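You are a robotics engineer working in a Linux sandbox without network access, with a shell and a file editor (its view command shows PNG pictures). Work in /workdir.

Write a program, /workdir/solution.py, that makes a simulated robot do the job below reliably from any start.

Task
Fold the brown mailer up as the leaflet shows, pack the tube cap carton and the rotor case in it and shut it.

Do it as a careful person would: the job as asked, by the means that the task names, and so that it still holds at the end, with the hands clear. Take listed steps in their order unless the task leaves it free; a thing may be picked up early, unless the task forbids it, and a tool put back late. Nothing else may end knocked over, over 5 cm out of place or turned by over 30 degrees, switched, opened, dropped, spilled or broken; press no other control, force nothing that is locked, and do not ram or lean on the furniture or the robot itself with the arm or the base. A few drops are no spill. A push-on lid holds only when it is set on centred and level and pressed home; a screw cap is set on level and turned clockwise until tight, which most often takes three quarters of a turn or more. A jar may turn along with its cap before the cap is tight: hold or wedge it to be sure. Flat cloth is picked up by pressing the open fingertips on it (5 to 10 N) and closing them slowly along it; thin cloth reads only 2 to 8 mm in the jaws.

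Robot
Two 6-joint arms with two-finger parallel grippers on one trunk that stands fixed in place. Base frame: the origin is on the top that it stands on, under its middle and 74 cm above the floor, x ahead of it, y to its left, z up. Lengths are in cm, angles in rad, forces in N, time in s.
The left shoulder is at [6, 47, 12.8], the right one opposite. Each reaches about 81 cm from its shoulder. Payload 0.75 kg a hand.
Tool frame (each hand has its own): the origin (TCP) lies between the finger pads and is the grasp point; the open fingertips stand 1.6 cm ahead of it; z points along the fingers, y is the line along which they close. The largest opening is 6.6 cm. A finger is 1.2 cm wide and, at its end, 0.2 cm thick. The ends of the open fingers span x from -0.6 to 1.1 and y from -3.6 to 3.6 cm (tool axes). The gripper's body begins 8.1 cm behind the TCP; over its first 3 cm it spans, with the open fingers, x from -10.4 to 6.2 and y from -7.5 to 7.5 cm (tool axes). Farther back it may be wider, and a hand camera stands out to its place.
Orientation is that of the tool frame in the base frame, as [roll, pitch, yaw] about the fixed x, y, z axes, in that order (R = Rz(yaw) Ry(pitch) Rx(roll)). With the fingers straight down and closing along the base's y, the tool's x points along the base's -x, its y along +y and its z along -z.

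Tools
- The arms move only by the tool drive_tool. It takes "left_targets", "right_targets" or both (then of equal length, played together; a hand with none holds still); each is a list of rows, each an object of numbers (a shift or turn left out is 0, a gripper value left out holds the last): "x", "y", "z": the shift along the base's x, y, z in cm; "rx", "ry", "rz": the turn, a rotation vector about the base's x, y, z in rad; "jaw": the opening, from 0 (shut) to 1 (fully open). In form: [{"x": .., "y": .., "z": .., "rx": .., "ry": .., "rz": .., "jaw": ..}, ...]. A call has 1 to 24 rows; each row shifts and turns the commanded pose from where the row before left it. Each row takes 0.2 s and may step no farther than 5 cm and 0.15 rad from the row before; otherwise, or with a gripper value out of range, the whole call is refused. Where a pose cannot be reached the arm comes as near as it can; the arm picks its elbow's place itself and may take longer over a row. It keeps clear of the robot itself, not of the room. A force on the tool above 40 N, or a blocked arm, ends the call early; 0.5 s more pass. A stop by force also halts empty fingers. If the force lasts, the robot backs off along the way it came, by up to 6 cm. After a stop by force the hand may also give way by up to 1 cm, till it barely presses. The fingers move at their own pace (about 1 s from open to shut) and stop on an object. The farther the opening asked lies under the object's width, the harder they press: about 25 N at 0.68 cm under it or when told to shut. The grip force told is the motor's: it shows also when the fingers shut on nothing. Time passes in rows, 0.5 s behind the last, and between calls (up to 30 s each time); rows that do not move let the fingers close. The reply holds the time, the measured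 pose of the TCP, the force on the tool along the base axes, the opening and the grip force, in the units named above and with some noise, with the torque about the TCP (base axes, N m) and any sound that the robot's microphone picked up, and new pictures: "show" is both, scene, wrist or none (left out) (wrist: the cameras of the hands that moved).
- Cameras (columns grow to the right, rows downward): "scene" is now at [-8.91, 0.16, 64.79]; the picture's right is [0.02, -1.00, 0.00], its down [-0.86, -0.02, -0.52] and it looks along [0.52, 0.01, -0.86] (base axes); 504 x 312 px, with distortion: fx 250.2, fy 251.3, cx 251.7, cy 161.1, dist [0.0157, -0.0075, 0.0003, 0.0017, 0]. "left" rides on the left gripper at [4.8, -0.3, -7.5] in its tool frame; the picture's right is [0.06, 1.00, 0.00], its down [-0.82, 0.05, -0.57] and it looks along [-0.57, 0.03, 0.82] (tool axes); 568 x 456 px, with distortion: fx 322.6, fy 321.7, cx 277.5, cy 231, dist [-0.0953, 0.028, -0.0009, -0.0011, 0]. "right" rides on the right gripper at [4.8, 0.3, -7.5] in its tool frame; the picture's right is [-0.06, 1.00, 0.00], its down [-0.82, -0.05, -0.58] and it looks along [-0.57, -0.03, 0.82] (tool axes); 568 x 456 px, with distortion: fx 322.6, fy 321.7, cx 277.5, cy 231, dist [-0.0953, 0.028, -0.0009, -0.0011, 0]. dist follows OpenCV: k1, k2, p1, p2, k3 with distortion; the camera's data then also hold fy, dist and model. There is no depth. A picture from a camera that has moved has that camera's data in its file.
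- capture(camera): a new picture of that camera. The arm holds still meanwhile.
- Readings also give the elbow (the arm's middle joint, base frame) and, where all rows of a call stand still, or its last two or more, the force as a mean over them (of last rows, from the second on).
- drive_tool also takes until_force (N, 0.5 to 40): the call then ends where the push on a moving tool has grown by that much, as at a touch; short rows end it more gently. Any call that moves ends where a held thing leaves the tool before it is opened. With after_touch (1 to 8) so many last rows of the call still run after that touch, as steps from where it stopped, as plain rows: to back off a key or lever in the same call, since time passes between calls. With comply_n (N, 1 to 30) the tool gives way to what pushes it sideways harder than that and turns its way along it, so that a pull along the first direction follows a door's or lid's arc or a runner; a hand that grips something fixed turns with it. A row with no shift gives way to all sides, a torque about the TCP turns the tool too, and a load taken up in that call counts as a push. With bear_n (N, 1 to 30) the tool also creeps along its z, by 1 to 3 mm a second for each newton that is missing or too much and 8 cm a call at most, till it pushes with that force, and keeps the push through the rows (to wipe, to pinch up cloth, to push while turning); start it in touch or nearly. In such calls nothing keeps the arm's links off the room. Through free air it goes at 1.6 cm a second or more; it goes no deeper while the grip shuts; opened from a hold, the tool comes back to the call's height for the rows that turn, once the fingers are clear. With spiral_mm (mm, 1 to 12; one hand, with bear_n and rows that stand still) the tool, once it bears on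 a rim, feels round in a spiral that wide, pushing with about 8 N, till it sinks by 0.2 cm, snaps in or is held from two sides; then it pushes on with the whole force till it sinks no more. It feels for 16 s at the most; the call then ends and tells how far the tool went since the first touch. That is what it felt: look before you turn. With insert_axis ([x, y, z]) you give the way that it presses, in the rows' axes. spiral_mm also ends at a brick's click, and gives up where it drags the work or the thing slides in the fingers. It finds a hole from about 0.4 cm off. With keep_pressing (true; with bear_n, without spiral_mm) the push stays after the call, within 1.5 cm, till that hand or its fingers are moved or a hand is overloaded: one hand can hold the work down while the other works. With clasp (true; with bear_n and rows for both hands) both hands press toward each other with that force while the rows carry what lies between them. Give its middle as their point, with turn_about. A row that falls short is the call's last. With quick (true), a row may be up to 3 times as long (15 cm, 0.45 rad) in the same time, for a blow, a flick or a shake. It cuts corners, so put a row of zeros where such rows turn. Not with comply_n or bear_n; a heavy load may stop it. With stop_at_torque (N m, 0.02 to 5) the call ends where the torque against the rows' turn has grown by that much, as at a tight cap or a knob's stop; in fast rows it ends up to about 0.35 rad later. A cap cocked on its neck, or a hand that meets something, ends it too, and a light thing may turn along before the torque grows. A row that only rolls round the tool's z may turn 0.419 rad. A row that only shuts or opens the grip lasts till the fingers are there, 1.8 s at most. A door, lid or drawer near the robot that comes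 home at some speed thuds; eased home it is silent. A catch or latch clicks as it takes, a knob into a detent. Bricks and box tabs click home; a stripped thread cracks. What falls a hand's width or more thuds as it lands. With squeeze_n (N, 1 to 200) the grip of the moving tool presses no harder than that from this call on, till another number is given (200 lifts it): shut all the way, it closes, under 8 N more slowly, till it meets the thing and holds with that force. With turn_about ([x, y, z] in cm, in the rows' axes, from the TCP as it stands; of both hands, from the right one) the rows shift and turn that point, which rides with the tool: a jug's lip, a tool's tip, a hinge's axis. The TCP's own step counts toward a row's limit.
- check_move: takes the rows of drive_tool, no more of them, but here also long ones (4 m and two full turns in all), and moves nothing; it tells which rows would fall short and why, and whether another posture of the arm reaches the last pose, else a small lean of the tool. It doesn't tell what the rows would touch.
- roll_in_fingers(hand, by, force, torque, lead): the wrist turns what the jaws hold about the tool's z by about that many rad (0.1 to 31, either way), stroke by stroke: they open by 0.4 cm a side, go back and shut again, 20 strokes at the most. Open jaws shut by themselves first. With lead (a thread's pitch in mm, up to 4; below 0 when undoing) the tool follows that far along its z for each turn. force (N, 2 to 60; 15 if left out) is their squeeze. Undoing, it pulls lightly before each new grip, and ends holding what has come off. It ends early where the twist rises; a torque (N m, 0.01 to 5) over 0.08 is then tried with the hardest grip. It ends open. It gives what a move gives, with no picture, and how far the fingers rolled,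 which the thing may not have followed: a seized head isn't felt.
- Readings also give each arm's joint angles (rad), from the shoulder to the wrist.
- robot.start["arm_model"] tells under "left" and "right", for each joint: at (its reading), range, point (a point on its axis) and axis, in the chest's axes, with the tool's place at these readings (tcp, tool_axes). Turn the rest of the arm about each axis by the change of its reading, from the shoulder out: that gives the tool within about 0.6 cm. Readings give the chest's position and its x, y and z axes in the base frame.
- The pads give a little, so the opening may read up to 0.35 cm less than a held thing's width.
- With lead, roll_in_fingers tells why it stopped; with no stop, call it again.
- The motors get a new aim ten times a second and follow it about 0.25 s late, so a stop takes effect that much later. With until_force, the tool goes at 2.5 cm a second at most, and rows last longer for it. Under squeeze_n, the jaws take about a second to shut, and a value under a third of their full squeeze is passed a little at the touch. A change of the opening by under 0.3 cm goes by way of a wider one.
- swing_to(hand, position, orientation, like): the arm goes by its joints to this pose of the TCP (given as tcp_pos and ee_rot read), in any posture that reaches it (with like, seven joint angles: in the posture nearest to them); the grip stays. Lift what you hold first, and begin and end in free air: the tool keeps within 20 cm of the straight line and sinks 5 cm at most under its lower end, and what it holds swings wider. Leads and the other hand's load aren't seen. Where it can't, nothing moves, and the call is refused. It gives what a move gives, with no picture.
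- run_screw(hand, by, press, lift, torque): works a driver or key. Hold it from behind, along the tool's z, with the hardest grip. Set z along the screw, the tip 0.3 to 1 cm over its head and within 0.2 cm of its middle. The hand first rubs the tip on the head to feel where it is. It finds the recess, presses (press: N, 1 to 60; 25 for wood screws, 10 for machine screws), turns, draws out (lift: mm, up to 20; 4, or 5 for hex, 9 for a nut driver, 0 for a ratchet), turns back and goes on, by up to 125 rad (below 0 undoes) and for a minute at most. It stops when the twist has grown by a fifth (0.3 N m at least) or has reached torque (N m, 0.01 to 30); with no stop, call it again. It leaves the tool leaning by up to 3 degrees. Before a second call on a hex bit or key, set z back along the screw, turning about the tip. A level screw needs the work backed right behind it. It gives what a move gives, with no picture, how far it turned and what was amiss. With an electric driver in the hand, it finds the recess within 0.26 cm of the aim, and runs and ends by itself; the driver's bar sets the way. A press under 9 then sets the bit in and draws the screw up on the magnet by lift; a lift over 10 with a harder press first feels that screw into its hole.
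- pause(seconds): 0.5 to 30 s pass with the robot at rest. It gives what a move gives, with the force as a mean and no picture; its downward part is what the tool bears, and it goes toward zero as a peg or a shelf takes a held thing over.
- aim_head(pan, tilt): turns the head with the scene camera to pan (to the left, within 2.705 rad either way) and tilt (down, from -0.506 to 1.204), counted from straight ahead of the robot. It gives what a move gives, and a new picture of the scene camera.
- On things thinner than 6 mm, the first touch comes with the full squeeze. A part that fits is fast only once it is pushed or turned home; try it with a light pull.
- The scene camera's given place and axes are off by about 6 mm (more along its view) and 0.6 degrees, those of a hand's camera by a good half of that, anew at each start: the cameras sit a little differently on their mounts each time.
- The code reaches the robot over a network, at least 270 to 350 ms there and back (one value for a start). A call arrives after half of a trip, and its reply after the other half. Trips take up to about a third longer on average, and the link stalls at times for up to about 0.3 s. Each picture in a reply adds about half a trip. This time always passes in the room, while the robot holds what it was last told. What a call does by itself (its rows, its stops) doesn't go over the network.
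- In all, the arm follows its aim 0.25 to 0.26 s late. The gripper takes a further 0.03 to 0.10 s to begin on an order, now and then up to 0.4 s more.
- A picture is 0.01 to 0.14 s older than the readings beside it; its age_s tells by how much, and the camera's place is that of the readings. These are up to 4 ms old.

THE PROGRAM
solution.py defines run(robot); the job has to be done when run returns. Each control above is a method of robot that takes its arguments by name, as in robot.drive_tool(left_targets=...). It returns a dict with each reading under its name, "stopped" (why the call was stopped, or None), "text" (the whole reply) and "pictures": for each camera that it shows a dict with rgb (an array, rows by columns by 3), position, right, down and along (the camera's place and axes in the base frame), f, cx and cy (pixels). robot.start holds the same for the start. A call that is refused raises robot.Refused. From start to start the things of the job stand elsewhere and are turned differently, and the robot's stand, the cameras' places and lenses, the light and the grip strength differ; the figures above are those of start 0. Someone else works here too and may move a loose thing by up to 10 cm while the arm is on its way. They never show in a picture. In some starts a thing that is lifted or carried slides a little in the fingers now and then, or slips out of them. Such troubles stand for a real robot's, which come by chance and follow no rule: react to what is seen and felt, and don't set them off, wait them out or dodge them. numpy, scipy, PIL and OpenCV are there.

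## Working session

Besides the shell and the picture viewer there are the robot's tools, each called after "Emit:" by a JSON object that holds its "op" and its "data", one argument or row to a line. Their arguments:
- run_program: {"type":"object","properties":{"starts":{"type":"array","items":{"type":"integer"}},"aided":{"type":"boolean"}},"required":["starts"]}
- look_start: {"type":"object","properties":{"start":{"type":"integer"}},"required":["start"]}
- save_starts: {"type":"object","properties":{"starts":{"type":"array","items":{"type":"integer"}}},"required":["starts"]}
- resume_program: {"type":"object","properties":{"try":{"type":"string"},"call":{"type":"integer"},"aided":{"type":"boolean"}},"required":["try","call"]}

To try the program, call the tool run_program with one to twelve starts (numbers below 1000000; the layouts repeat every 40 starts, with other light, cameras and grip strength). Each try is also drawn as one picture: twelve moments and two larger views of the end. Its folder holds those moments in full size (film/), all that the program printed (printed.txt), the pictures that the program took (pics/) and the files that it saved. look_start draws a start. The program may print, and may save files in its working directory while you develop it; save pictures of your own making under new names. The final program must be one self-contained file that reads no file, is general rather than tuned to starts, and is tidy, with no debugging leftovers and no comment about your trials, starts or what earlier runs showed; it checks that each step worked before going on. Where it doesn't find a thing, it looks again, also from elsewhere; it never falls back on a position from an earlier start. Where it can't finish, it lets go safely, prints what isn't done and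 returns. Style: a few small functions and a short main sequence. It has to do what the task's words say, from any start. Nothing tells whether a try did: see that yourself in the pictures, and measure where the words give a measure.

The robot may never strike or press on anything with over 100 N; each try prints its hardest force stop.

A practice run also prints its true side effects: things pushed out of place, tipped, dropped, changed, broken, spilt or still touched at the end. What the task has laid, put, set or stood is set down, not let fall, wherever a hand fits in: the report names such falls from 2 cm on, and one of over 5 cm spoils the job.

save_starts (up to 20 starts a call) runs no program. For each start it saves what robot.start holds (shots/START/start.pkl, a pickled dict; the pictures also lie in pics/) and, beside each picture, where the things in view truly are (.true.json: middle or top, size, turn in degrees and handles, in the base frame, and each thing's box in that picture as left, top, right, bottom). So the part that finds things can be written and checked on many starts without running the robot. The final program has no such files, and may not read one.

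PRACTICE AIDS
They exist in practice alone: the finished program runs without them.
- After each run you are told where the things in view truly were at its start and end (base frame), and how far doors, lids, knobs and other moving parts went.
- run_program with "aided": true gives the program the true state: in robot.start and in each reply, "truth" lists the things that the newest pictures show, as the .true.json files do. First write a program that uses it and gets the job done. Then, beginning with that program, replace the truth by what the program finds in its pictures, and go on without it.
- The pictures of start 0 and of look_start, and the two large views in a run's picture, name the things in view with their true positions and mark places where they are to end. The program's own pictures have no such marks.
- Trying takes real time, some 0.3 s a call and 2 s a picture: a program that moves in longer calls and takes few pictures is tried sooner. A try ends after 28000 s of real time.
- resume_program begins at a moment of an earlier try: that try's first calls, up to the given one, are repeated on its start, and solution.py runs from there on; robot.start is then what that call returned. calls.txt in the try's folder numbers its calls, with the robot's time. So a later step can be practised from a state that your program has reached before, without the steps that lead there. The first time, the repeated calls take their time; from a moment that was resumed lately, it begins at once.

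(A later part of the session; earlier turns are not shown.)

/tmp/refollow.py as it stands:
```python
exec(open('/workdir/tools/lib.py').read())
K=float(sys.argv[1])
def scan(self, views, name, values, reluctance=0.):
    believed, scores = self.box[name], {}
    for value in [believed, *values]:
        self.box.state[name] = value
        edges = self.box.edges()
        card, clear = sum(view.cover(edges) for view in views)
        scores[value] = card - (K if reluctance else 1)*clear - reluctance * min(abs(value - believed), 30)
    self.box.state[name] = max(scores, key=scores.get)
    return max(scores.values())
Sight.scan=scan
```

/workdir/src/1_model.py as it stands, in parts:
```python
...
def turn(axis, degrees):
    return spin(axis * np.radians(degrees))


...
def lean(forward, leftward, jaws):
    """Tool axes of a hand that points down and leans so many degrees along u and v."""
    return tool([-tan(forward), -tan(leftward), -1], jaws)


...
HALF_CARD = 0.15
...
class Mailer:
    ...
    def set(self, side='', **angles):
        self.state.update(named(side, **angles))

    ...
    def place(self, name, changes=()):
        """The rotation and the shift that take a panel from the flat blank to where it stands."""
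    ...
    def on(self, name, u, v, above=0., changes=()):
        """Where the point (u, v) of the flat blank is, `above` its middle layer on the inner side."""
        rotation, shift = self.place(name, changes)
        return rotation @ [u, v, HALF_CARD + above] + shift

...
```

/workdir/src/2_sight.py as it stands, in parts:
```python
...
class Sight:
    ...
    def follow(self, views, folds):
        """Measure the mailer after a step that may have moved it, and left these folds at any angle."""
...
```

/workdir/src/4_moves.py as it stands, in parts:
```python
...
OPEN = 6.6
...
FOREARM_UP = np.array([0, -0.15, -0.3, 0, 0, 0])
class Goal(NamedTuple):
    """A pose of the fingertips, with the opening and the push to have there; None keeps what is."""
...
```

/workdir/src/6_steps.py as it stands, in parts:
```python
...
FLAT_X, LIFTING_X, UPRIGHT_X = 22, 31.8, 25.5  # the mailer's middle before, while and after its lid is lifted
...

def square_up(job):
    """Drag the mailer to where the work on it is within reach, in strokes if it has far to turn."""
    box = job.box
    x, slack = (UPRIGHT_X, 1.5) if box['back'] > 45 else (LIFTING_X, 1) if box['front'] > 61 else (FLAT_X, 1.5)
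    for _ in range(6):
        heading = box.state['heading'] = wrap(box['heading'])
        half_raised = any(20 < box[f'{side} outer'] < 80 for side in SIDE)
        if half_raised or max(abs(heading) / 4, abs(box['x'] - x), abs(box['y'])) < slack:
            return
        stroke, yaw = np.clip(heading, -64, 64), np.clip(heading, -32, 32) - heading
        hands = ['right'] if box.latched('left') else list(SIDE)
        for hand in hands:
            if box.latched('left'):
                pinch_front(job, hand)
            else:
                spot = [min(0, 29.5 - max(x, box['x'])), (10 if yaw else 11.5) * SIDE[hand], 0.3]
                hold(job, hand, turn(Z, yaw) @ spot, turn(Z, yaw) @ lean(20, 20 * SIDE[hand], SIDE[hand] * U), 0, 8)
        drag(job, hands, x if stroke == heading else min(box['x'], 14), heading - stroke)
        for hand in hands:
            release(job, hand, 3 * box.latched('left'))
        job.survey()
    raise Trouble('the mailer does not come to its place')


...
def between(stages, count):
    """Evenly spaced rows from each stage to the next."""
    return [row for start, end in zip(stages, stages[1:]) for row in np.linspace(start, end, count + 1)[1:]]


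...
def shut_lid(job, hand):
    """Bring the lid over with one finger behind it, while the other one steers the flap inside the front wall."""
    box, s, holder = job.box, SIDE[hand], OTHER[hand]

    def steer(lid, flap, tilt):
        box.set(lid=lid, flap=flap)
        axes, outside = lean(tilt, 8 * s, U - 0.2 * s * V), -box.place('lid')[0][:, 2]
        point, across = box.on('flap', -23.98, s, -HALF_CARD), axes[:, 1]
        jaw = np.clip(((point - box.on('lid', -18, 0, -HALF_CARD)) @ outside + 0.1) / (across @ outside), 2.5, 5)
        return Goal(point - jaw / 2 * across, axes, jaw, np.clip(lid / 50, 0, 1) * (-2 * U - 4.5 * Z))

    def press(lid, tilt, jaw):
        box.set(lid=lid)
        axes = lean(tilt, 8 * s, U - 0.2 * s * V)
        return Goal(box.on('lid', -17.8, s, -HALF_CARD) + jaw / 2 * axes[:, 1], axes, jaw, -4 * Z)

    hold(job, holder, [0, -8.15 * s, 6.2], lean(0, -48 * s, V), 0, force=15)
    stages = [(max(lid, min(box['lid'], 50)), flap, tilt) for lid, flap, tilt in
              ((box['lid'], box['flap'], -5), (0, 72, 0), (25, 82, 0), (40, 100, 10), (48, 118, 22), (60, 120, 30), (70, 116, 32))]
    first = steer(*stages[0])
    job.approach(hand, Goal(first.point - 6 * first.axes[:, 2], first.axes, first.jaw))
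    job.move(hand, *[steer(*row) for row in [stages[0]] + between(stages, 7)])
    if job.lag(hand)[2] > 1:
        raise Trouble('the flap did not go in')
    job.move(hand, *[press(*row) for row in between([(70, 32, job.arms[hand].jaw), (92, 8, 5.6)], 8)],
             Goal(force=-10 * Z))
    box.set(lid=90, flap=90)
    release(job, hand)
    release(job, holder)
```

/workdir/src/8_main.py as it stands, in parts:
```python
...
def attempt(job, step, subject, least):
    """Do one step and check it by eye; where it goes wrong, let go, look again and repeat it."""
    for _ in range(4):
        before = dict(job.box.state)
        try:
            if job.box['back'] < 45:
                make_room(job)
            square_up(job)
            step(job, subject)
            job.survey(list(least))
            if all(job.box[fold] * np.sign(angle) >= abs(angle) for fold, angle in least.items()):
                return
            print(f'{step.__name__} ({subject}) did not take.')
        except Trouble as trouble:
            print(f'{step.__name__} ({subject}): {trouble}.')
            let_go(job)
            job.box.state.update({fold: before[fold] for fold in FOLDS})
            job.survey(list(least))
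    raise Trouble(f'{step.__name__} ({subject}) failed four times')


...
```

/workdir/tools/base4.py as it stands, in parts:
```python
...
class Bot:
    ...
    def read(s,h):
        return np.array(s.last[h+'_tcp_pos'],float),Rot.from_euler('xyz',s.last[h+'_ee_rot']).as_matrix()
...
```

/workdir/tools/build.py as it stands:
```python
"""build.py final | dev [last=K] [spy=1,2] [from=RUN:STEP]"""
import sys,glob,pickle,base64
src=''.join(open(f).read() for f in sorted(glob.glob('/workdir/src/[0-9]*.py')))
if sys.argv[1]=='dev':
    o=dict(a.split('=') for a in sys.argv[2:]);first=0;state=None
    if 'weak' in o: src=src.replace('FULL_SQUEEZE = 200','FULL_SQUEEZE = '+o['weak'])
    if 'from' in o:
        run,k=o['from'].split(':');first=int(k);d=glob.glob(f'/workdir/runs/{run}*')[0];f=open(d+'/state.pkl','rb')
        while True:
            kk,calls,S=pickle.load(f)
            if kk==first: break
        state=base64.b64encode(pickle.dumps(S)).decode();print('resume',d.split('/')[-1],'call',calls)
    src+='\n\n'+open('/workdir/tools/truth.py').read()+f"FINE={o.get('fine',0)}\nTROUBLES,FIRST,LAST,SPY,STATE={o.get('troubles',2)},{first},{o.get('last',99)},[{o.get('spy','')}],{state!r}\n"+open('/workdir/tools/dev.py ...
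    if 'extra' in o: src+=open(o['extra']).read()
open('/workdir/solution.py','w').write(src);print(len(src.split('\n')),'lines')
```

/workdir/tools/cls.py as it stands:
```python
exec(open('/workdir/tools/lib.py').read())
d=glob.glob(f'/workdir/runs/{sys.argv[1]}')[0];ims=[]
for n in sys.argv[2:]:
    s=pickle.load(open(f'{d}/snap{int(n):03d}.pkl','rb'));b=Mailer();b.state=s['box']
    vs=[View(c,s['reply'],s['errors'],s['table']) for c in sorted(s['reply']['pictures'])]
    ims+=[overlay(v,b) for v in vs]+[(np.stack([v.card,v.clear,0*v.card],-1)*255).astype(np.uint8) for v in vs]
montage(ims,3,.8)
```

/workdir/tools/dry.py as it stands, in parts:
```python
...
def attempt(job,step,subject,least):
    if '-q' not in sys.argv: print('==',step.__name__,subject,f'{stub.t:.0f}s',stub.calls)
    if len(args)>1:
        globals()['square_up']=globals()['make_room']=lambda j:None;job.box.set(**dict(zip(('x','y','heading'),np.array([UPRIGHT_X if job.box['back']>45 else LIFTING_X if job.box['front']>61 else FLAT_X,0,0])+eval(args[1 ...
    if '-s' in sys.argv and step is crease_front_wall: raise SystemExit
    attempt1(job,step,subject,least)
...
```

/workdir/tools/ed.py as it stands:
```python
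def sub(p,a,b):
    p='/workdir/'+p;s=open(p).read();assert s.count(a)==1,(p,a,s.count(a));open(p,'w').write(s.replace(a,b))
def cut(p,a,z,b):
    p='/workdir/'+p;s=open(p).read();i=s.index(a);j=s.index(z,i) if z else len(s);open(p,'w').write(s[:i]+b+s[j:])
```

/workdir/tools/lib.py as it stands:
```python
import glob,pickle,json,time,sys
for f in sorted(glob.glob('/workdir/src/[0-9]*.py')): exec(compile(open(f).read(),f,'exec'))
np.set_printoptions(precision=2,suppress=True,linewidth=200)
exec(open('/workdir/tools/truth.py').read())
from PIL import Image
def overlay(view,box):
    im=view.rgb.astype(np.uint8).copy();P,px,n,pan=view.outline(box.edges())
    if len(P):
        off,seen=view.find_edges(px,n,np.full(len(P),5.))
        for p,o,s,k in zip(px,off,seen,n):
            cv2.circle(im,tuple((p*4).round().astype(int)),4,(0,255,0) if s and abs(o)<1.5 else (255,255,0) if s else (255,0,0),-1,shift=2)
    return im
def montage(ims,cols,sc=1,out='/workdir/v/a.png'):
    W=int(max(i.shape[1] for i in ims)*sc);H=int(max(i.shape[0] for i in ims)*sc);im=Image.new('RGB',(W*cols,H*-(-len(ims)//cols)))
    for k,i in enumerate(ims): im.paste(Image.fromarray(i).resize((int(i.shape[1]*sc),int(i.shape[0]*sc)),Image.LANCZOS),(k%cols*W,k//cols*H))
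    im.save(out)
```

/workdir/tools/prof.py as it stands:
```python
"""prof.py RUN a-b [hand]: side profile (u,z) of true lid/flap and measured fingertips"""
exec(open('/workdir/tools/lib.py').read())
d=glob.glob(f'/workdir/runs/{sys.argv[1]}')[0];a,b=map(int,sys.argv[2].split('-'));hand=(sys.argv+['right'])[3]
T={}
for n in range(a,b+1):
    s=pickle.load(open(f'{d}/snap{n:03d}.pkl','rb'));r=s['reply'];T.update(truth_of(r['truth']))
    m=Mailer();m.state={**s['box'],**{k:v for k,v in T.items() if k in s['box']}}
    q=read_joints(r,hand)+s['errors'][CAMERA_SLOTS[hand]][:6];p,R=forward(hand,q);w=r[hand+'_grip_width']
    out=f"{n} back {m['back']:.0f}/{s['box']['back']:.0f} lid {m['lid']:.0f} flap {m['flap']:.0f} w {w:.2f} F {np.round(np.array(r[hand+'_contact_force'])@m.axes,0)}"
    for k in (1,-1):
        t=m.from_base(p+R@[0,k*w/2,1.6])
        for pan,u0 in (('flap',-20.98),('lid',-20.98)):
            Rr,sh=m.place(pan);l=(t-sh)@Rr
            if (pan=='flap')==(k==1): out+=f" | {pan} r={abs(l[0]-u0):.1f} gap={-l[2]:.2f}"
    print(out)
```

```bash
cd /workdir; cat > /tmp/e.py <<'E'
exec(open('/workdir/tools/ed.py').read())
p='src/6_steps.py'
cut(p,"    def steer(lid, flap, tilt):","    def press(lid","""    def steer(back, lid, flap, tilt, play):
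        box.set(back=back, lid=lid, flap=flap)
        axes, outside = lean(tilt, 8 * s, U - 0.2 * s * V), -box.place('lid')[0][:, 2]
        point, across = box.on('flap', -24.2, s, -HALF_CARD), axes[:, 1]
        jaw = np.clip(((point - box.on('lid', -18, 0, -HALF_CARD)) @ outside + play) / (across @ outside), 2.5, OPEN)
        return Goal(point - jaw / 2 * across, axes, jaw, np.clip(lid / 50, 0, 1) * (-2 * U - 4.5 * Z))

""")
cut(p,"    stages = [(max(lid, min(box","    first = steer","""    stages = np.array([(box['back'], box['lid'], box['flap'], -5, 1.3), (88, 0, 72, 0, 1.3), (89, 25, 84, 0, 1.3),
                       (89, 40, 103, 8, 0.8), (89, 48, 121, 20, 0.1), (89, 60, 124, 30, 0.1), (89, 70, 117, 32, 0.1)])
    stages[:, 1] = stages[:, 1].clip(min(box['lid'], 50))
""")
sub(p,"[stages[0]] + between(stages, 7)","[stages[0], *between(stages, 7)]")
sub(p,"""def square_up(job):
    \"\"\"Drag the mailer to where the work on it is within reach, in strokes if it has far to turn.\"\"\"
    box = job.box
    x, slack = (UPRIGHT_X, 1.5) if box['back'] > 45 else (LIFTING_X, 1) if box['front'] > 61 else (FLAT_X, 1.5)
""","""def square_up(job, slack):
    \"\"\"Drag the mailer to where the work on it is within reach, in strokes if it has far to turn.\"\"\"
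    box = job.box
    x = UPRIGHT_X if box['back'] > 45 else LIFTING_X if box['front'] > 61 else FLAT_X
    slack = 7 if box['lid'] > 20 else 1 if x == LIFTING_X else slack
""")
sub('src/8_main.py',"    for _ in range(4):\n        before","    for slack in (1.5, 1.5, 1, 1):\n        before")
sub('src/8_main.py',"square_up(job)","square_up(job, slack)")
sub('tools/dry.py',"globals()['make_room']=lambda j:None","globals()['make_room']=lambda *j:None")
E
python3 /tmp/e.py; python3 tools/dry.py 2 0,0,0 -q | grep -i "shut\|reach\|follow\|Stopped"; python3 tools/dry.py 2 -4,0,-11 -q | grep -i "shut\|reach\|follow\|Stopped"; for s in 1 7; do grep -B6 -A3 "missed its grip" runs/069_start$s/log.txt | cut -c1-200; done; grep -B8 -A2 "^! " runs/069_start15/log.txt | head -14 | cut -c1-250
```

```text
The mailer is folded, packed and shut.
shut_lid (right): the right hand cannot reach.
shut_lid (right): the right hand cannot reach.
shut_lid (right): the right hand cannot reach.
shut_lid (right): the right hand cannot reach.
Stopped: shut_lid (right) failed four times. Not done: shut_lid (right)
   item carton right 0.69 [ 19.9  35.2   0.  119. ] err 0.12,0.30,-1 z0.9 tilt 0
   item carton scene 0.86 [ 20.   34.9   0.  121. ] err 0.20,0.02,1 z0.9 tilt 0
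306 892s pick<pack l[-6.5 35.3 9.6] lag[0.1 -0. -0.1] F4 w6.60 
   item carton left 0.98 [ 19.8  35.    0.  -59.5] err 0.04,0.10,0 z0.9 tilt 0
307 895s pick<pack l[-6.7 35.3 0.7] lag[-0.1 -0.1 -0.1] F2 w6.60 
308 899s grip<pick l[-6.7 35.3 0.7] lag[-0.2 -0. -0.3] F2 w0.00 
! pack (carton): the left hand missed its grip.
309 901s release<let_go l[-6.5 34.6 8.2] lag[0.1 -0.2 0.1] F3 w2.00 
310 903s release<let_go r[4. -21.8 26.7] lag[0.1 -0. -0.3] F3 w6.60 
311 906s look_from<survey l[2.8 21.6 19. ] lag[0.1 -0.1 0.1] F2 w6.60 r[3.9 -20.4 19. ] lag[0.3 -0.2 -0.1] F2 w6.60 
   item case right 0.00 [ 26.  -54.    0.  -24.5] err 2.86,-13.44,-39 z0.9 tilt 0
   item case scene 0.81 [ 23.5 -40.5   0.   15.6] err 0.38,0.12,1 z0.9 tilt 0
342 997s pick<pack r[-2.3 -40.5 9.6] lag[-0. 0.1 0.1] F4 w6.60 
   item case right 1.00 [ 23.3 -40.4   0.   16.6] err 0.18,0.24,2 z0.9 tilt 0
343 1000s pick<pack r[-2.5 -40.4 0.7] lag[-0.2 -0.1 0. ] F3 w6.60 
344 1004s grip<pick r[-2.5 -40.4 0.7] lag[-0.3 -0.1 -0.2] F3 w0.00 
! pack (case): the right hand missed its grip.
345 1006s release<let_go l[2.5 22.5 26.6] lag[0.1 0.2 -0.2] F4 w6.56 
346 1008s release<let_go r[-2. -40.3 8.4] lag[0.1 -0.1 -0.2] F3 w2.00 
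347 1012s look_from<survey l[2.6 21. 19. ] lag[0.1 0.1 -0.2] F3 w6.56 r[3. -21. 19.] lag[0.1 -0.1 0.4] F2 w6.60 
   #13 follow 0.92 at 13.6,-0.5,112 agree 0.94 clear 143 err 0.26,-0.18,-0.0
23 78s approach<hold l[9.8 1.7 7.3] lag[0.2 -0.1 0. ] F3 w0.00 
   #14 glance 0.85 at 13.5,-0.5,112 agree 0.85 clear 73 err 0.17,-0.17,0.2
24 81s hold<square_up l[9.8 1.7 0.3] lag[0.2 0. 0.1] F19 w0.00 
25 84s approach<hold r[-9.8 -1.7 7.3] lag[0.1 -0.2 -0. ] F5 w0.00 
   #15 glance 0.99 at 13.5,-0.5,113 agree 0.99 clear 3 err 0.19,-0.07,0.5
26 86s hold<square_up r[-9.8 -1.7 0.3] lag[-0.1 0.1 0.1] F21 w0.00 
27 90s slide<drag l[9.9 1.7 0.3] lag[-1.9 3.4 -0. ] F5 w0.00 r[-9.8 -1.7 0.3] lag[1.1 -4.4 0.3] F4 w0.00 stopped in row 14 (left hand): the force on the tool passed its limit at 40 N (the readings are from after the stop); the commanded pose is now t
! crease_inner_wall (left): stopped in row 14 (left hand): the force on the tool passed its limit at 40 N (the readings are from after the stop); the commanded pose is now the measured one.
28 92s release<let_go l[9.3 4.8 8. ] lag[-0.2 0.4 -0.1] F4 w2.00 
29 94s release<let_go r[-9.1 -7.5 8.3] lag[0.3 -0.1 -0.1] F3 w2.00 
--
161 458s carry<fold_back_wall l[-9.5 11.7 10.2] lag[-0. -0.1 0.1] F9 w0.18 
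     spy tilt 3
```

```bash
cd /workdir
python3 tools/dry.py 3,8,10,11,12,13,14,16,17,18,19,23 -q -f 2>&1 | grep -v "put\|q5\|folded, packed" | cut -c1-150 | head -40; python3 tools/build.py dev troubles=4 spy=17
```

```text
layout 3
244  carry:131<fold_back_wall:86 l {table: 0.7}
layout 8
269  carry:131<fold_back_wall:86 l {table: 0.7}
   pull carton [13.7 34.7]
layout 10
243  carry:131<fold_back_wall:86 l {table: 0.7}
layout 11
267  carry:131<fold_back_wall:86 l {table: 0.7}
layout 12
295  carry:131<fold_back_wall:86 l {table: 0.7}
layout 13
268  carry:131<fold_back_wall:86 l {table: 0.7}
layout 14
244  carry:131<fold_back_wall:86 l {table: 0.7}
   pull case [  5.  -33.6]
layout 16
243  carry:131<fold_back_wall:86 l {table: 0.7}
   pull carton [15.6 34.1]
   pull case [ 12.9 -31.9]
layout 17
268  carry:131<fold_back_wall:86 l {table: 0.7}
layout 18
244  carry:131<fold_back_wall:86 l {table: 0.7}
layout 19
244  carry:131<fold_back_wall:86 l {table: 0.7}
   pull case [  7. -33.]
layout 23
319  carry:131<fold_back_wall:86 l {table: 0.7}
1502 lines
```

Emit:
{"op": "run_program", "data": {
  "starts": [43,48,50,51,52,53,54,56,57,58,59,63],
  "aided": true
}}

```text
start 43: the program ran to its end; ended at 825 s after 273 calls; force stops 0; side effects: mailer front is still touched; picture: runs/071_start43/film.png
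truly, at the start (base frame, cm): brown mailer middle [13.5, -1.0, 0.2], turned 103.0 degrees; tube cap carton middle [11.0, 30.9, 0.9], turned -15.0 degrees; brown mailer inside top [13.1, -1.0, 0.3], turned 103.0 degrees; rotor case middle [3.5, -23.1, 0.9], turned -10.0 degrees; brown mailer left front ear middle [23.5, -9.2, 0.2], turned to -0.0 degrees (shut 90.0, open 0.0); brown mailer front wall middle [21.4, 0.8, 0.2], turned to 0.0 degrees (shut 90.0, open 0.0); brown mailer left wall top middle [16.7, -15.2, 0.2], turned to -0.0 degrees (shut 90.0, open 0.0); brown mailer left outer wall middle [16.0, -12.0, 0.2], turned to -0.0 degrees (shut 90.0, open 0.0); brown mailer left inner wall middle [17.4, -18.3, 0.2], turned to -0.0 degrees (shut 90.0, open 0.0); brown mailer right front ear middle [19.0, 10.8, 0.2], turned to -0.0 degrees (shut 90.0, open 0.0); brown mailer right inner wall middle [9.6, 16.4, 0.2], turned to -0.0 degrees (shut 90.0, open 0.0); brown mailer right wall top middle [10.3, 13.3, 0.2], turned to -0.0 degrees (shut 90.0, open 0.0); brown mailer left back ear middle [8.0, -12.7, 0.2], turned to 0.0 degrees (shut 90.0, open 0.0); brown mailer right outer wall middle [11.0, 10.1, 0.2], turned to -0.0 degrees (shut 90.0, open 0.0); brown mailer back wall middle [5.6, -2.7, 0.2], turned to -0.0 degrees (shut 90.0, open 0.0); brown mailer left lid wing middle [-0.1, -13.6, 0.2], turned to 0.0 degrees (shut 90.0, open 0.0)
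truly, at the end (base frame, cm): brown mailer middle [26.5, 0.2, 0.2], turned 91.0 degrees; tube cap carton middle [11.0, 30.9, 0.9], turned -15.0 degrees; brown mailer inside top [26.1, 0.2, 0.3], turned 91.0 degrees; rotor case middle [3.5, -23.1, 0.9], turned -10.0 degrees; brown mailer front wall middle [31.6, 0.3, 3.1], turned to 90.4 degrees (shut 90.0, open 0.0); brown mailer left front ear middle [29.4, -7.8, 2.9], turned to 89.4 degrees (shut 90.0, open 0.0); brown mailer left wall top middle [26.6, -7.8, 6.1], turned to 81.6 degrees (shut 90.0, open 0.0); brown mailer left inner wall middle [26.6, -7.4, 3.3], turned to 97.7 degrees (shut 90.0, open 0.0); brown mailer left outer wall middle [26.6, -8.1, 3.1], turned to 89.6 degrees (shut 90.0, open 0.0); brown mailer left back ear middle [23.4, -7.8, 3.2], turned to 89.4 degrees (shut 90.0, open 0.0); brown mailer back wall middle [21.1, 0.2, 3.1], turned to 84.7 degrees (shut 90.0, open 0.0); brown mailer right inner wall middle [26.4, 7.8, 3.1], turned to 85.7 degrees (shut 90.0, open 0.0); brown mailer right wall top middle [26.4, 8.2, 6.0], turned to 93.6 degrees (shut 90.0, open 0.0); brown mailer right outer wall middle [26.4, 8.6, 3.1], turned to 89.5 degrees (shut 90.0, open 0.0); brown mailer right back ear middle [23.2, 8.2, 3.2], turned to 89.4 degrees (shut 90.0, open 0.0); brown mailer lid middle [18.2, 0.1, 10.3], turned to -26.4 degrees (shut 90.0, open 0.0)
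truly, parts that move: brown mailer left front ear turns from 90 (shut) to 0 (open) degrees: -0 at the start, -1.7 to 147.2 on the way, 89.4 at the end; brown mailer front wall turns from 90 (shut) to 0 (open) degrees: 0 at the start, 0 to 123.6 on the way, 90.4 at the end; brown mailer left wall top turns from 90 (shut) to 0 (open) degrees: -0 at the start, -1.4 to 98.1 on the way, 81.6 at the end; brown mailer left outer wall turns from 90 (shut) to 0 (open) degrees: -0 at the start, -0.2 to 90.5 on the way, 89.6 at the end; brown mailer left inner wall turns from 90 (shut) to 0 (open) degrees: -0 at the start, -0 to 110.8 on the way, 97.7 at the end; brown mailer right front ear turns from 90 (shut) to 0 (open) degrees: -0 at the start, -1.1 to 146.4 on the way, 89.4 at the end; brown mailer right inner wall turns from 90 (shut) to 0 (open) degrees: -0 at the start, -0 to 108.9 on the way, 85.7 at the end; brown mailer right wall top turns from 90 (shut) to 0 (open) degrees: -0 at the start, -2.2 to 96.9 on the way, 93.6 at the end

start 48: the program ran to its end; ended at 720 s after 232 calls; force stops 1, the hardest at 47 N; side effects: mailer right roll is still touched; picture: runs/071_start48/film.png
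truly, at the start (base frame, cm): brown mailer middle [15.4, 2.5, 0.2], turned 126.0 degrees; tube cap carton middle [13.7, 34.7, 0.9], turned -112.0 degrees; brown mailer inside top [15.1, 2.3, 0.3], turned 126.0 degrees; rotor case middle [14.6, -25.7, 0.9], turned -44.0 degrees; brown mailer left front ear middle [27.9, -1.1, 0.2], turned to -0.0 degrees (shut 90.0, open 0.0); brown mailer left wall top middle [23.9, -9.3, 0.2], turned to -0.0 degrees (shut 90.0, open 0.0); brown mailer left inner wall middle [25.8, -11.9, 0.2], turned to -0.0 degrees (shut 90.0, open 0.0); brown mailer left outer wall middle [22.0, -6.6, 0.2], turned to -0.0 degrees (shut 90.0, open 0.0); brown mailer left back ear middle [15.0, -10.4, 0.2], turned to 0.0 degrees (shut 90.0, open 0.0); brown mailer front wall middle [22.0, 7.2, 0.2], turned to 0.0 degrees (shut 90.0, open 0.0); brown mailer back wall middle [8.8, -2.2, 0.2], turned to -0.0 degrees (shut 90.0, open 0.0); brown mailer left lid wing middle [7.8, -14.4, 0.2], turned to 0.0 degrees (shut 90.0, open 0.0); brown mailer right front ear middle [15.9, 15.5, 0.2], turned to -0.0 degrees (shut 90.0, open 0.0); brown mailer lid middle [2.4, -6.8, 0.2], turned to -0.0 degrees (shut 90.0, open 0.0); brown mailer right outer wall middle [8.8, 11.7, 0.2], turned to -0.0 degrees (shut 90.0, open 0.0); brown mailer right back ear middle [3.0, 6.2, 0.2], turned to 0.0 degrees (shut 90.0, open 0.0)
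truly, at the end (base frame, cm): brown mailer middle [26.5, 2.1, 0.2], turned 96.0 degrees; tube cap carton middle [13.7, 34.7, 0.9], turned -112.0 degrees; brown mailer inside top [26.1, 2.1, 0.3], turned 96.0 degrees; rotor case middle [11.1, -25.9, 0.9], turned 0.0 degrees; brown mailer right wall top middle [25.7, 10.0, 6.0], turned to 90.7 degrees (shut 90.0, open 0.0); brown mailer right outer wall middle [25.7, 10.4, 3.1], turned to 90.3 degrees (shut 90.0, open 0.0); brown mailer right inner wall middle [25.8, 9.7, 3.2], turned to 88.5 degrees (shut 90.0, open 0.0); brown mailer left wall top middle [27.9, -11.5, 3.2], turned to 44.1 degrees (shut 90.0, open 0.0); brown mailer left inner wall middle [28.0, -12.2, 6.3], turned to 6.6 degrees (shut 90.0, open 0.0); brown mailer right front ear middle [28.9, 10.4, 3.2], turned to 89.8 degrees (shut 90.0, open 0.0); brown mailer right back ear middle [22.5, 9.8, 3.2], turned to 89.8 degrees (shut 90.0, open 0.0); brown mailer left outer wall middle [27.6, -8.8, 1.6], turned to 27.1 degrees (shut 90.0, open 0.0); brown mailer right lid wing middle [17.5, 10.6, 10.4], turned to 11.4 degrees (shut 90.0, open 0.0); brown mailer left front ear middle [30.6, -6.0, 3.2], turned to 78.0 degrees (shut 90.0, open 0.0); brown mailer left back ear middle [24.1, -6.6, 3.2], turned to 77.3 degrees (shut 90.0, open 0.0); brown mailer back wall middle [21.1, 1.6, 3.1], turned to 84.0 degrees (shut 90.0, open 0.0)
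truly, parts that move: brown mailer left front ear turns from 90 (shut) to 0 (open) degrees: -0 at the start, -1 to 145.9 on the way, 78 at the end; brown mailer left wall top turns from 90 (shut) to 0 (open) degrees: -0 at the start, -0.5 to 53.3 on the way, 44.1 at the end; brown mailer left inner wall turns from 90 (shut) to 0 (open) degrees: -0 at the start, -0 to 45 on the way, 6.6 at the end; brown mailer left outer wall turns from 90 (shut) to 0 (open) degrees: -0 at the start, -0.5 to 50.6 on the way, 27.1 at the end; brown mailer left back ear turns from 90 (shut) to 0 (open) degrees: 0 at the start, -5.2 to 144.7 on the way, 77.3 at the end; brown mailer front wall turns from 90 (shut) to 0 (open) degrees: 0 at the start, 0 to 123.9 on the way, 84 at the end; brown mailer back wall turns from 90 (shut) to 0 (open) degrees: -0 at the start, -0.1 to 91.3 on the way, 84 at the end; brown mailer left lid wing turns from 90 (shut) to 0 (open) degrees: 0 at the start, -5.9 to 2.2 on the way, 1.2 at the end

start 50: the program ran to its end; ended at 926 s after 299 calls; force stops 0; side effects: mailer front is still touched; picture: runs/071_start50/film.png
truly, at the start (base frame, cm): brown mailer middle [18.0, -0.1, 0.2], turned 111.0 degrees; tube cap carton middle [20.0, 29.5, 0.9], turned -12.0 degrees; brown mailer inside top [17.6, -0.3, 0.3], turned 111.0 degrees; rotor case middle [5.2, -26.1, 0.9], turned -104.0 degrees; brown mailer right front ear middle [21.7, 12.3, 0.2], turned to -0.0 degrees (shut 90.0, open 0.0); brown mailer front wall middle [25.5, 2.8, 0.2], turned to 0.0 degrees (shut 90.0, open 0.0); brown mailer left front ear middle [29.1, -6.9, 0.2], turned to -0.0 degrees (shut 90.0, open 0.0); brown mailer left inner wall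 middle [24.3, -16.7, 0.2], turned to -0.0 degrees (shut 90.0, open 0.0); brown mailer left wall top middle [23.2, -13.8, 0.2], turned to -0.0 degrees (shut 90.0, open 0.0); brown mailer left outer wall middle [22.0, -10.7, 0.2], turned to -0.0 degrees (shut 90.0, open 0.0); brown mailer right outer wall middle [13.9, 10.4, 0.2], turned to -0.0 degrees (shut 90.0, open 0.0); brown mailer right wall top middle [12.8, 13.5, 0.2], turned to -0.0 degrees (shut 90.0, open 0.0); brown mailer left back ear middle [14.2, -12.5, 0.2], turned to 0.0 degrees (shut 90.0, open 0.0); brown mailer right inner wall middle [11.6, 16.5, 0.2], turned to -0.0 degrees (shut 90.0, open 0.0); brown mailer back wall middle [10.4, -3.0, 0.2], turned to -0.0 degrees (shut 90.0, open 0.0); brown mailer right back ear middle [6.9, 6.6, 0.2], turned to 0.0 degrees (shut 90.0, open 0.0)
truly, at the end (base frame, cm): brown mailer middle [25.3, -0.2, 0.2], turned 90.0 degrees; tube cap carton middle [20.0, 29.5, 0.9], turned -12.0 degrees; brown mailer inside top [24.9, -0.2, 0.3], turned 90.0 degrees; rotor case middle [5.2, -26.1, 0.9], turned -104.0 degrees; brown mailer front wall middle [30.4, -0.1, 3.1], turned to 90.2 degrees (shut 90.0, open 0.0); brown mailer right inner wall middle [25.2, 7.5, 3.2], turned to 91.1 degrees (shut 90.0, open 0.0); brown mailer right wall top middle [25.2, 7.9, 6.1], turned to 88.2 degrees (shut 90.0, open 0.0); brown mailer right outer wall middle [25.2, 8.2, 3.1], turned to 89.5 degrees (shut 90.0, open 0.0); brown mailer right back ear middle [22.1, 7.8, 3.1], turned to 89.4 degrees (shut 90.0, open 0.0); brown mailer back wall middle [19.9, -0.2, 3.1], turned to 85.2 degrees (shut 90.0, open 0.0); brown mailer left front ear middle [28.2, -8.2, 3.0], turned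 to 89.4 degrees (shut 90.0, open 0.0); brown mailer left inner wall middle [25.3, -7.8, 3.3], turned to 97.3 degrees (shut 90.0, open 0.0); brown mailer left wall top middle [25.3, -8.2, 6.1], turned to 81.9 degrees (shut 90.0, open 0.0); brown mailer left outer wall middle [25.3, -8.5, 3.1], turned to 89.6 degrees (shut 90.0, open 0.0); brown mailer right lid wing middle [18.6, 7.0, 11.4], turned to 91.0 degrees (shut 90.0, open 0.0); brown mailer lid middle [16.8, -0.2, 10.2], turned to -29.3 degrees (shut 90.0, open 0.0)
truly, parts that move: brown mailer right front ear turns from 90 (shut) to 0 (open) degrees: -0 at the start, -0.9 to 144.6 on the way, 89.4 at the end; brown mailer front wall turns from 90 (shut) to 0 (open) degrees: 0 at the start, 0 to 124.2 on the way, 90.2 at the end; brown mailer left front ear turns from 90 (shut) to 0 (open) degrees: -0 at the start, -0.4 to 144.6 on the way, 89.4 at the end; brown mailer left inner wall turns from 90 (shut) to 0 (open) degrees: -0 at the start, -0 to 99.6 on the way, 97.3 at the end; brown mailer left wall top turns from 90 (shut) to 0 (open) degrees: -0 at the start, -2.2 to 98.9 on the way, 81.9 at the end; brown mailer left outer wall turns from 90 (shut) to 0 (open) degrees: -0 at the start, -0.2 to 90.4 on the way, 89.6 at the end; brown mailer right outer wall turns from 90 (shut) to 0 (open) degrees: -0 at the start, -0.2 to 90.4 on the way, 89.5 at the end; brown mailer right wall top turns from 90 (shut) to 0 (open) degrees: -0 at the start, -2.5 to 99 on the way, 88.2 at the end

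start 51: the program ran to its end; ended at 761 s after 254 calls; force stops 2, the hardest at 40 N; side effects: mailer right roll is still touched; picture: runs/071_start51/film.png
truly, at the start (base frame, cm): brown mailer middle [19.7, 3.1, 0.2], turned 85.0 degrees; tube cap carton middle [13.9, 28.9, 0.9], turned 72.0 degrees; brown mailer inside top [19.3, 3.2, 0.3], turned 85.0 degrees; rotor case middle [11.4, -29.1, 0.9], turned -106.0 degrees; brown mailer left front ear middle [26.7, -7.8, 0.2], turned to -0.0 degrees (shut 90.0, open 0.0); brown mailer front wall middle [27.7, 2.4, 0.2], turned to 0.0 degrees (shut 90.0, open 0.0); brown mailer left outer wall middle [18.6, -8.1, 0.2], turned to -0.0 degrees (shut 90.0, open 0.0); brown mailer left wall top middle [18.3, -11.4, 0.2], turned to -0.0 degrees (shut 90.0, open 0.0); brown mailer left inner wall middle [18.0, -14.6, 0.2], turned to -0.0 degrees (shut 90.0, open 0.0); brown mailer right front ear middle [28.6, 12.6, 0.2], turned to -0.0 degrees (shut 90.0, open 0.0); brown mailer right wall top middle [21.1, 17.6, 0.2], turned to -0.0 degrees (shut 90.0, open 0.0); brown mailer right outer wall middle [20.8, 14.4, 0.2], turned to -0.0 degrees (shut 90.0, open 0.0); brown mailer right inner wall middle [21.4, 20.8, 0.2], turned to -0.0 degrees (shut 90.0, open 0.0); brown mailer left back ear middle [10.8, -6.3, 0.2], turned to 0.0 degrees (shut 90.0, open 0.0); brown mailer back wall middle [11.6, 3.9, 0.2], turned to -0.0 degrees (shut 90.0, open 0.0); brown mailer right back ear middle [12.8, 14.1, 0.2], turned to 0.0 degrees (shut 90.0, open 0.0)
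truly, at the end (base frame, cm): brown mailer middle [24.6, -0.2, 0.2], turned 90.0 degrees; tube cap carton middle [13.9, 28.9, 0.9], turned 72.0 degrees; brown mailer inside top [24.2, -0.2, 0.3], turned 90.0 degrees; rotor case middle [11.4, -29.1, 0.9], turned -106.0 degrees; brown mailer right wall top middle [24.6, 7.7, 6.1], turned to 89.4 degrees (shut 90.0, open 0.0); brown mailer left inner wall middle [24.6, -16.4, 3.8], turned to -1.0 degrees (shut 90.0, open 0.0); brown mailer right inner wall middle [24.6, 7.4, 3.2], turned to 89.9 degrees (shut 90.0, open 0.0); brown mailer right outer wall middle [24.6, 8.1, 3.1], turned to 90.4 degrees (shut 90.0, open 0.0); brown mailer left wall top middle [24.6, -14.6, 1.2], turned to 49.8 degrees (shut 90.0, open 0.0); brown mailer right back ear middle [21.4, 7.7, 3.2], turned to 90.3 degrees (shut 90.0, open 0.0); brown mailer right front ear middle [27.8, 7.8, 3.2], turned to 90.1 degrees (shut 90.0, open 0.0); brown mailer left outer wall middle [24.6, -11.5, 0.5], turned to 6.8 degrees (shut 90.0, open 0.0); brown mailer right lid wing middle [16.5, 9.1, 10.5], turned to 10.9 degrees (shut 90.0, open 0.0); brown mailer left front ear middle [28.0, -9.0, 3.2], turned to 71.1 degrees (shut 90.0, open 0.0); brown mailer back wall middle [19.2, -0.2, 3.1], turned to 83.7 degrees (shut 90.0, open 0.0); brown mailer left back ear middle [21.3, -9.0, 3.2], turned to 70.9 degrees (shut 90.0, open 0.0)
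truly, parts that move: brown mailer left front ear turns from 90 (shut) to 0 (open) degrees: -0 at the start, -1.1 to 144.1 on the way, 71.1 at the end; brown mailer front wall turns from 90 (shut) to 0 (open) degrees: 0 at the start, 0 to 124.3 on the way, 84 at the end; brown mailer left outer wall turns from 90 (shut) to 0 (open) degrees: -0 at the start, -1.7 to 26.7 on the way, 6.8 at the end; brown mailer left wall top turns from 90 (shut) to 0 (open) degrees: -0 at the start, -0.9 to 102.7 on the way, 49.8 at the end; brown mailer left inner wall turns from 90 (shut) to 0 (open) degrees: -0 at the start, -11.1 to 46.7 on the way, -1 at the end; brown mailer right front ear turns from 90 (shut) to 0 (open) degrees: -0 at the start, -0.4 to 144 on the way, 90.1 at the end; brown mailer right wall top turns from 90 (shut) to 0 (open) degrees: -0 at the start, -1.1 to 98.6 on the way, 89.4 at the end; brown mailer right outer wall turns from 90 (shut) to 0 (open) degrees: -0 at the start, -0.2 to 90.5 on the way, 90.4 at the end

start 52: the program ran to its end; ended at 912 s after 304 calls; force stops 0; side effects: mailer front is still touched; picture: runs/071_start52/film.png
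truly, at the start (base frame, cm): brown mailer middle [17.2, -1.2, 0.2], turned 60.0 degrees; tube cap carton middle [16.7, 20.4, 0.9], turned 70.0 degrees; brown mailer inside top [16.9, -1.0, 0.3], turned 60.0 degrees; rotor case middle [21.9, -24.5, 0.9], turned -39.0 degrees; brown mailer right inner wall middle [26.1, 14.1, 0.2], turned to -0.0 degrees (shut 90.0, open 0.0); brown mailer right front ear middle [29.3, 3.6, 0.2], turned to -0.0 degrees (shut 90.0, open 0.0); brown mailer right wall top middle [24.5, 11.4, 0.2], turned to -0.0 degrees (shut 90.0, open 0.0); brown mailer right outer wall middle [22.9, 8.5, 0.2], turned to -0.0 degrees (shut 90.0, open 0.0); brown mailer front wall middle [24.2, -5.3, 0.2], turned to 0.0 degrees (shut 90.0, open 0.0); brown mailer left front ear middle [19.0, -14.1, 0.2], turned to -0.0 degrees (shut 90.0, open 0.0); brown mailer right back ear middle [15.5, 11.6, 0.2], turned to 0.0 degrees (shut 90.0, open 0.0); brown mailer left outer wall middle [11.6, -11.0, 0.2], turned to -0.0 degrees (shut 90.0, open 0.0); brown mailer left wall top middle [9.9, -13.9, 0.2], turned to -0.0 degrees (shut 90.0, open 0.0); brown mailer left inner wall middle [8.3, -16.6, 0.2], turned to -0.0 degrees (shut 90.0, open 0.0); brown mailer back wall middle [10.2, 2.8, 0.2], turned to -0.0 degrees (shut 90.0, open 0.0); brown mailer right lid wing middle [8.0, 14.9, 0.2], turned to 0.0 degrees (shut 90.0, open 0.0)
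truly, at the end (base frame, cm): brown mailer middle [25.2, -0.6, 0.2], turned 85.0 degrees; tube cap carton middle [19.9, 29.7, 0.9], turned -1.0 degrees; brown mailer inside top [24.8, -0.5, 0.3], turned 85.0 degrees; rotor case middle [21.5, -30.5, 0.9], turned 0.0 degrees; brown mailer front wall middle [30.3, -1.0, 3.1], turned to 90.4 degrees (shut 90.0, open 0.0); brown mailer left inner wall middle [24.6, -8.2, 3.3], turned to 97.8 degrees (shut 90.0, open 0.0); brown mailer left wall top middle [24.6, -8.6, 6.1], turned to 81.5 degrees (shut 90.0, open 0.0); brown mailer left outer wall middle [24.5, -8.9, 3.1], turned to 89.6 degrees (shut 90.0, open 0.0); brown mailer left back ear middle [21.3, -8.3, 3.2], turned to 89.4 degrees (shut 90.0, open 0.0); brown mailer back wall middle [19.7, -0.1, 3.1], turned to 82.8 degrees (shut 90.0, open 0.0); brown mailer right front ear middle [28.8, 7.2, 2.9], turned to 89.4 degrees (shut 90.0, open 0.0); brown mailer right inner wall middle [25.9, 7.1, 3.3], turned to 95.7 degrees (shut 90.0, open 0.0); brown mailer right wall top middle [25.9, 7.4, 6.1], turned to 83.5 degrees (shut 90.0, open 0.0); brown mailer right outer wall middle [25.9, 7.8, 3.1], turned to 89.5 degrees (shut 90.0, open 0.0); brown mailer right back ear middle [22.6, 7.7, 3.2], turned to 89.4 degrees (shut 90.0, open 0.0); brown mailer lid middle [16.6, 0.2, 10.2], turned to -26.5 degrees (shut 90.0, open 0.0)
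truly, parts that move: brown mailer right inner wall turns from 90 (shut) to 0 (open) degrees: -0 at the start, -0 to 108.1 on the way, 95.7 at the end; brown mailer right front ear turns from 90 (shut) to 0 (open) degrees: -0 at the start, -0.9 to 145.5 on the way, 89.4 at the end; brown mailer right wall top turns from 90 (shut) to 0 (open) degrees: -0 at the start, -2.5 to 98.1 on the way, 83.5 at the end; brown mailer right outer wall turns from 90 (shut) to 0 (open) degrees: -0 at the start, -0.2 to 90.4 on the way, 89.5 at the end; brown mailer front wall turns from 90 (shut) to 0 (open) degrees: 0 at the start, 0 to 124.5 on the way, 90.4 at the end; brown mailer left front ear turns from 90 (shut) to 0 (open) degrees: -0 at the start, -1 to 145.5 on the way, 89.4 at the end; brown mailer right back ear turns from 90 (shut) to 0 (open) degrees: 0 at the start, -3.7 to 140.6 on the way, 89.4 at the end; brown mailer left outer wall turns from 90 (shut) to 0 (open) degrees: -0 at the start, -1 to 90.4 on the way, 89.6 at the end

start 53: the program ran to its end; ended at 861 s after 285 calls; force stops 0; side effects: mailer front is still touched; picture: runs/071_start53/film.png
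truly, at the start (base frame, cm): brown mailer middle [14.1, -0.9, 0.2], turned 115.0 degrees; tube cap carton middle [14.9, 26.1, 0.9], turned 24.0 degrees; brown mailer inside top [13.8, -1.1, 0.3], turned 115.0 degrees; rotor case middle [5.2, -27.7, 0.9], turned -33.0 degrees; brown mailer left inner wall middle [21.5, -17.1, 0.2], turned to -0.0 degrees (shut 90.0, open 0.0); brown mailer front wall middle [21.4, 2.4, 0.2], turned to 0.0 degrees (shut 90.0, open 0.0); brown mailer right front ear middle [17.1, 11.7, 0.2], turned to -0.0 degrees (shut 90.0, open 0.0); brown mailer left wall top middle [20.2, -14.2, 0.2], turned to -0.0 degrees (shut 90.0, open 0.0); brown mailer left front ear middle [25.6, -6.9, 0.2], turned to -0.0 degrees (shut 90.0, open 0.0); brown mailer left outer wall middle [18.8, -11.2, 0.2], turned to -0.0 degrees (shut 90.0, open 0.0); brown mailer right outer wall middle [9.4, 9.4, 0.2], turned to -0.0 degrees (shut 90.0, open 0.0); brown mailer right wall top middle [8.0, 12.3, 0.2], turned to -0.0 degrees (shut 90.0, open 0.0); brown mailer right inner wall middle [6.7, 15.2, 0.2], turned to -0.0 degrees (shut 90.0, open 0.0); brown mailer left back ear middle [11.1, -13.5, 0.2], turned to 0.0 degrees (shut 90.0, open 0.0); brown mailer right back ear middle [2.6, 5.1, 0.2], turned to 0.0 degrees (shut 90.0, open 0.0); brown mailer back wall middle [6.7, -4.3, 0.2], turned to -0.0 degrees (shut 90.0, open 0.0)
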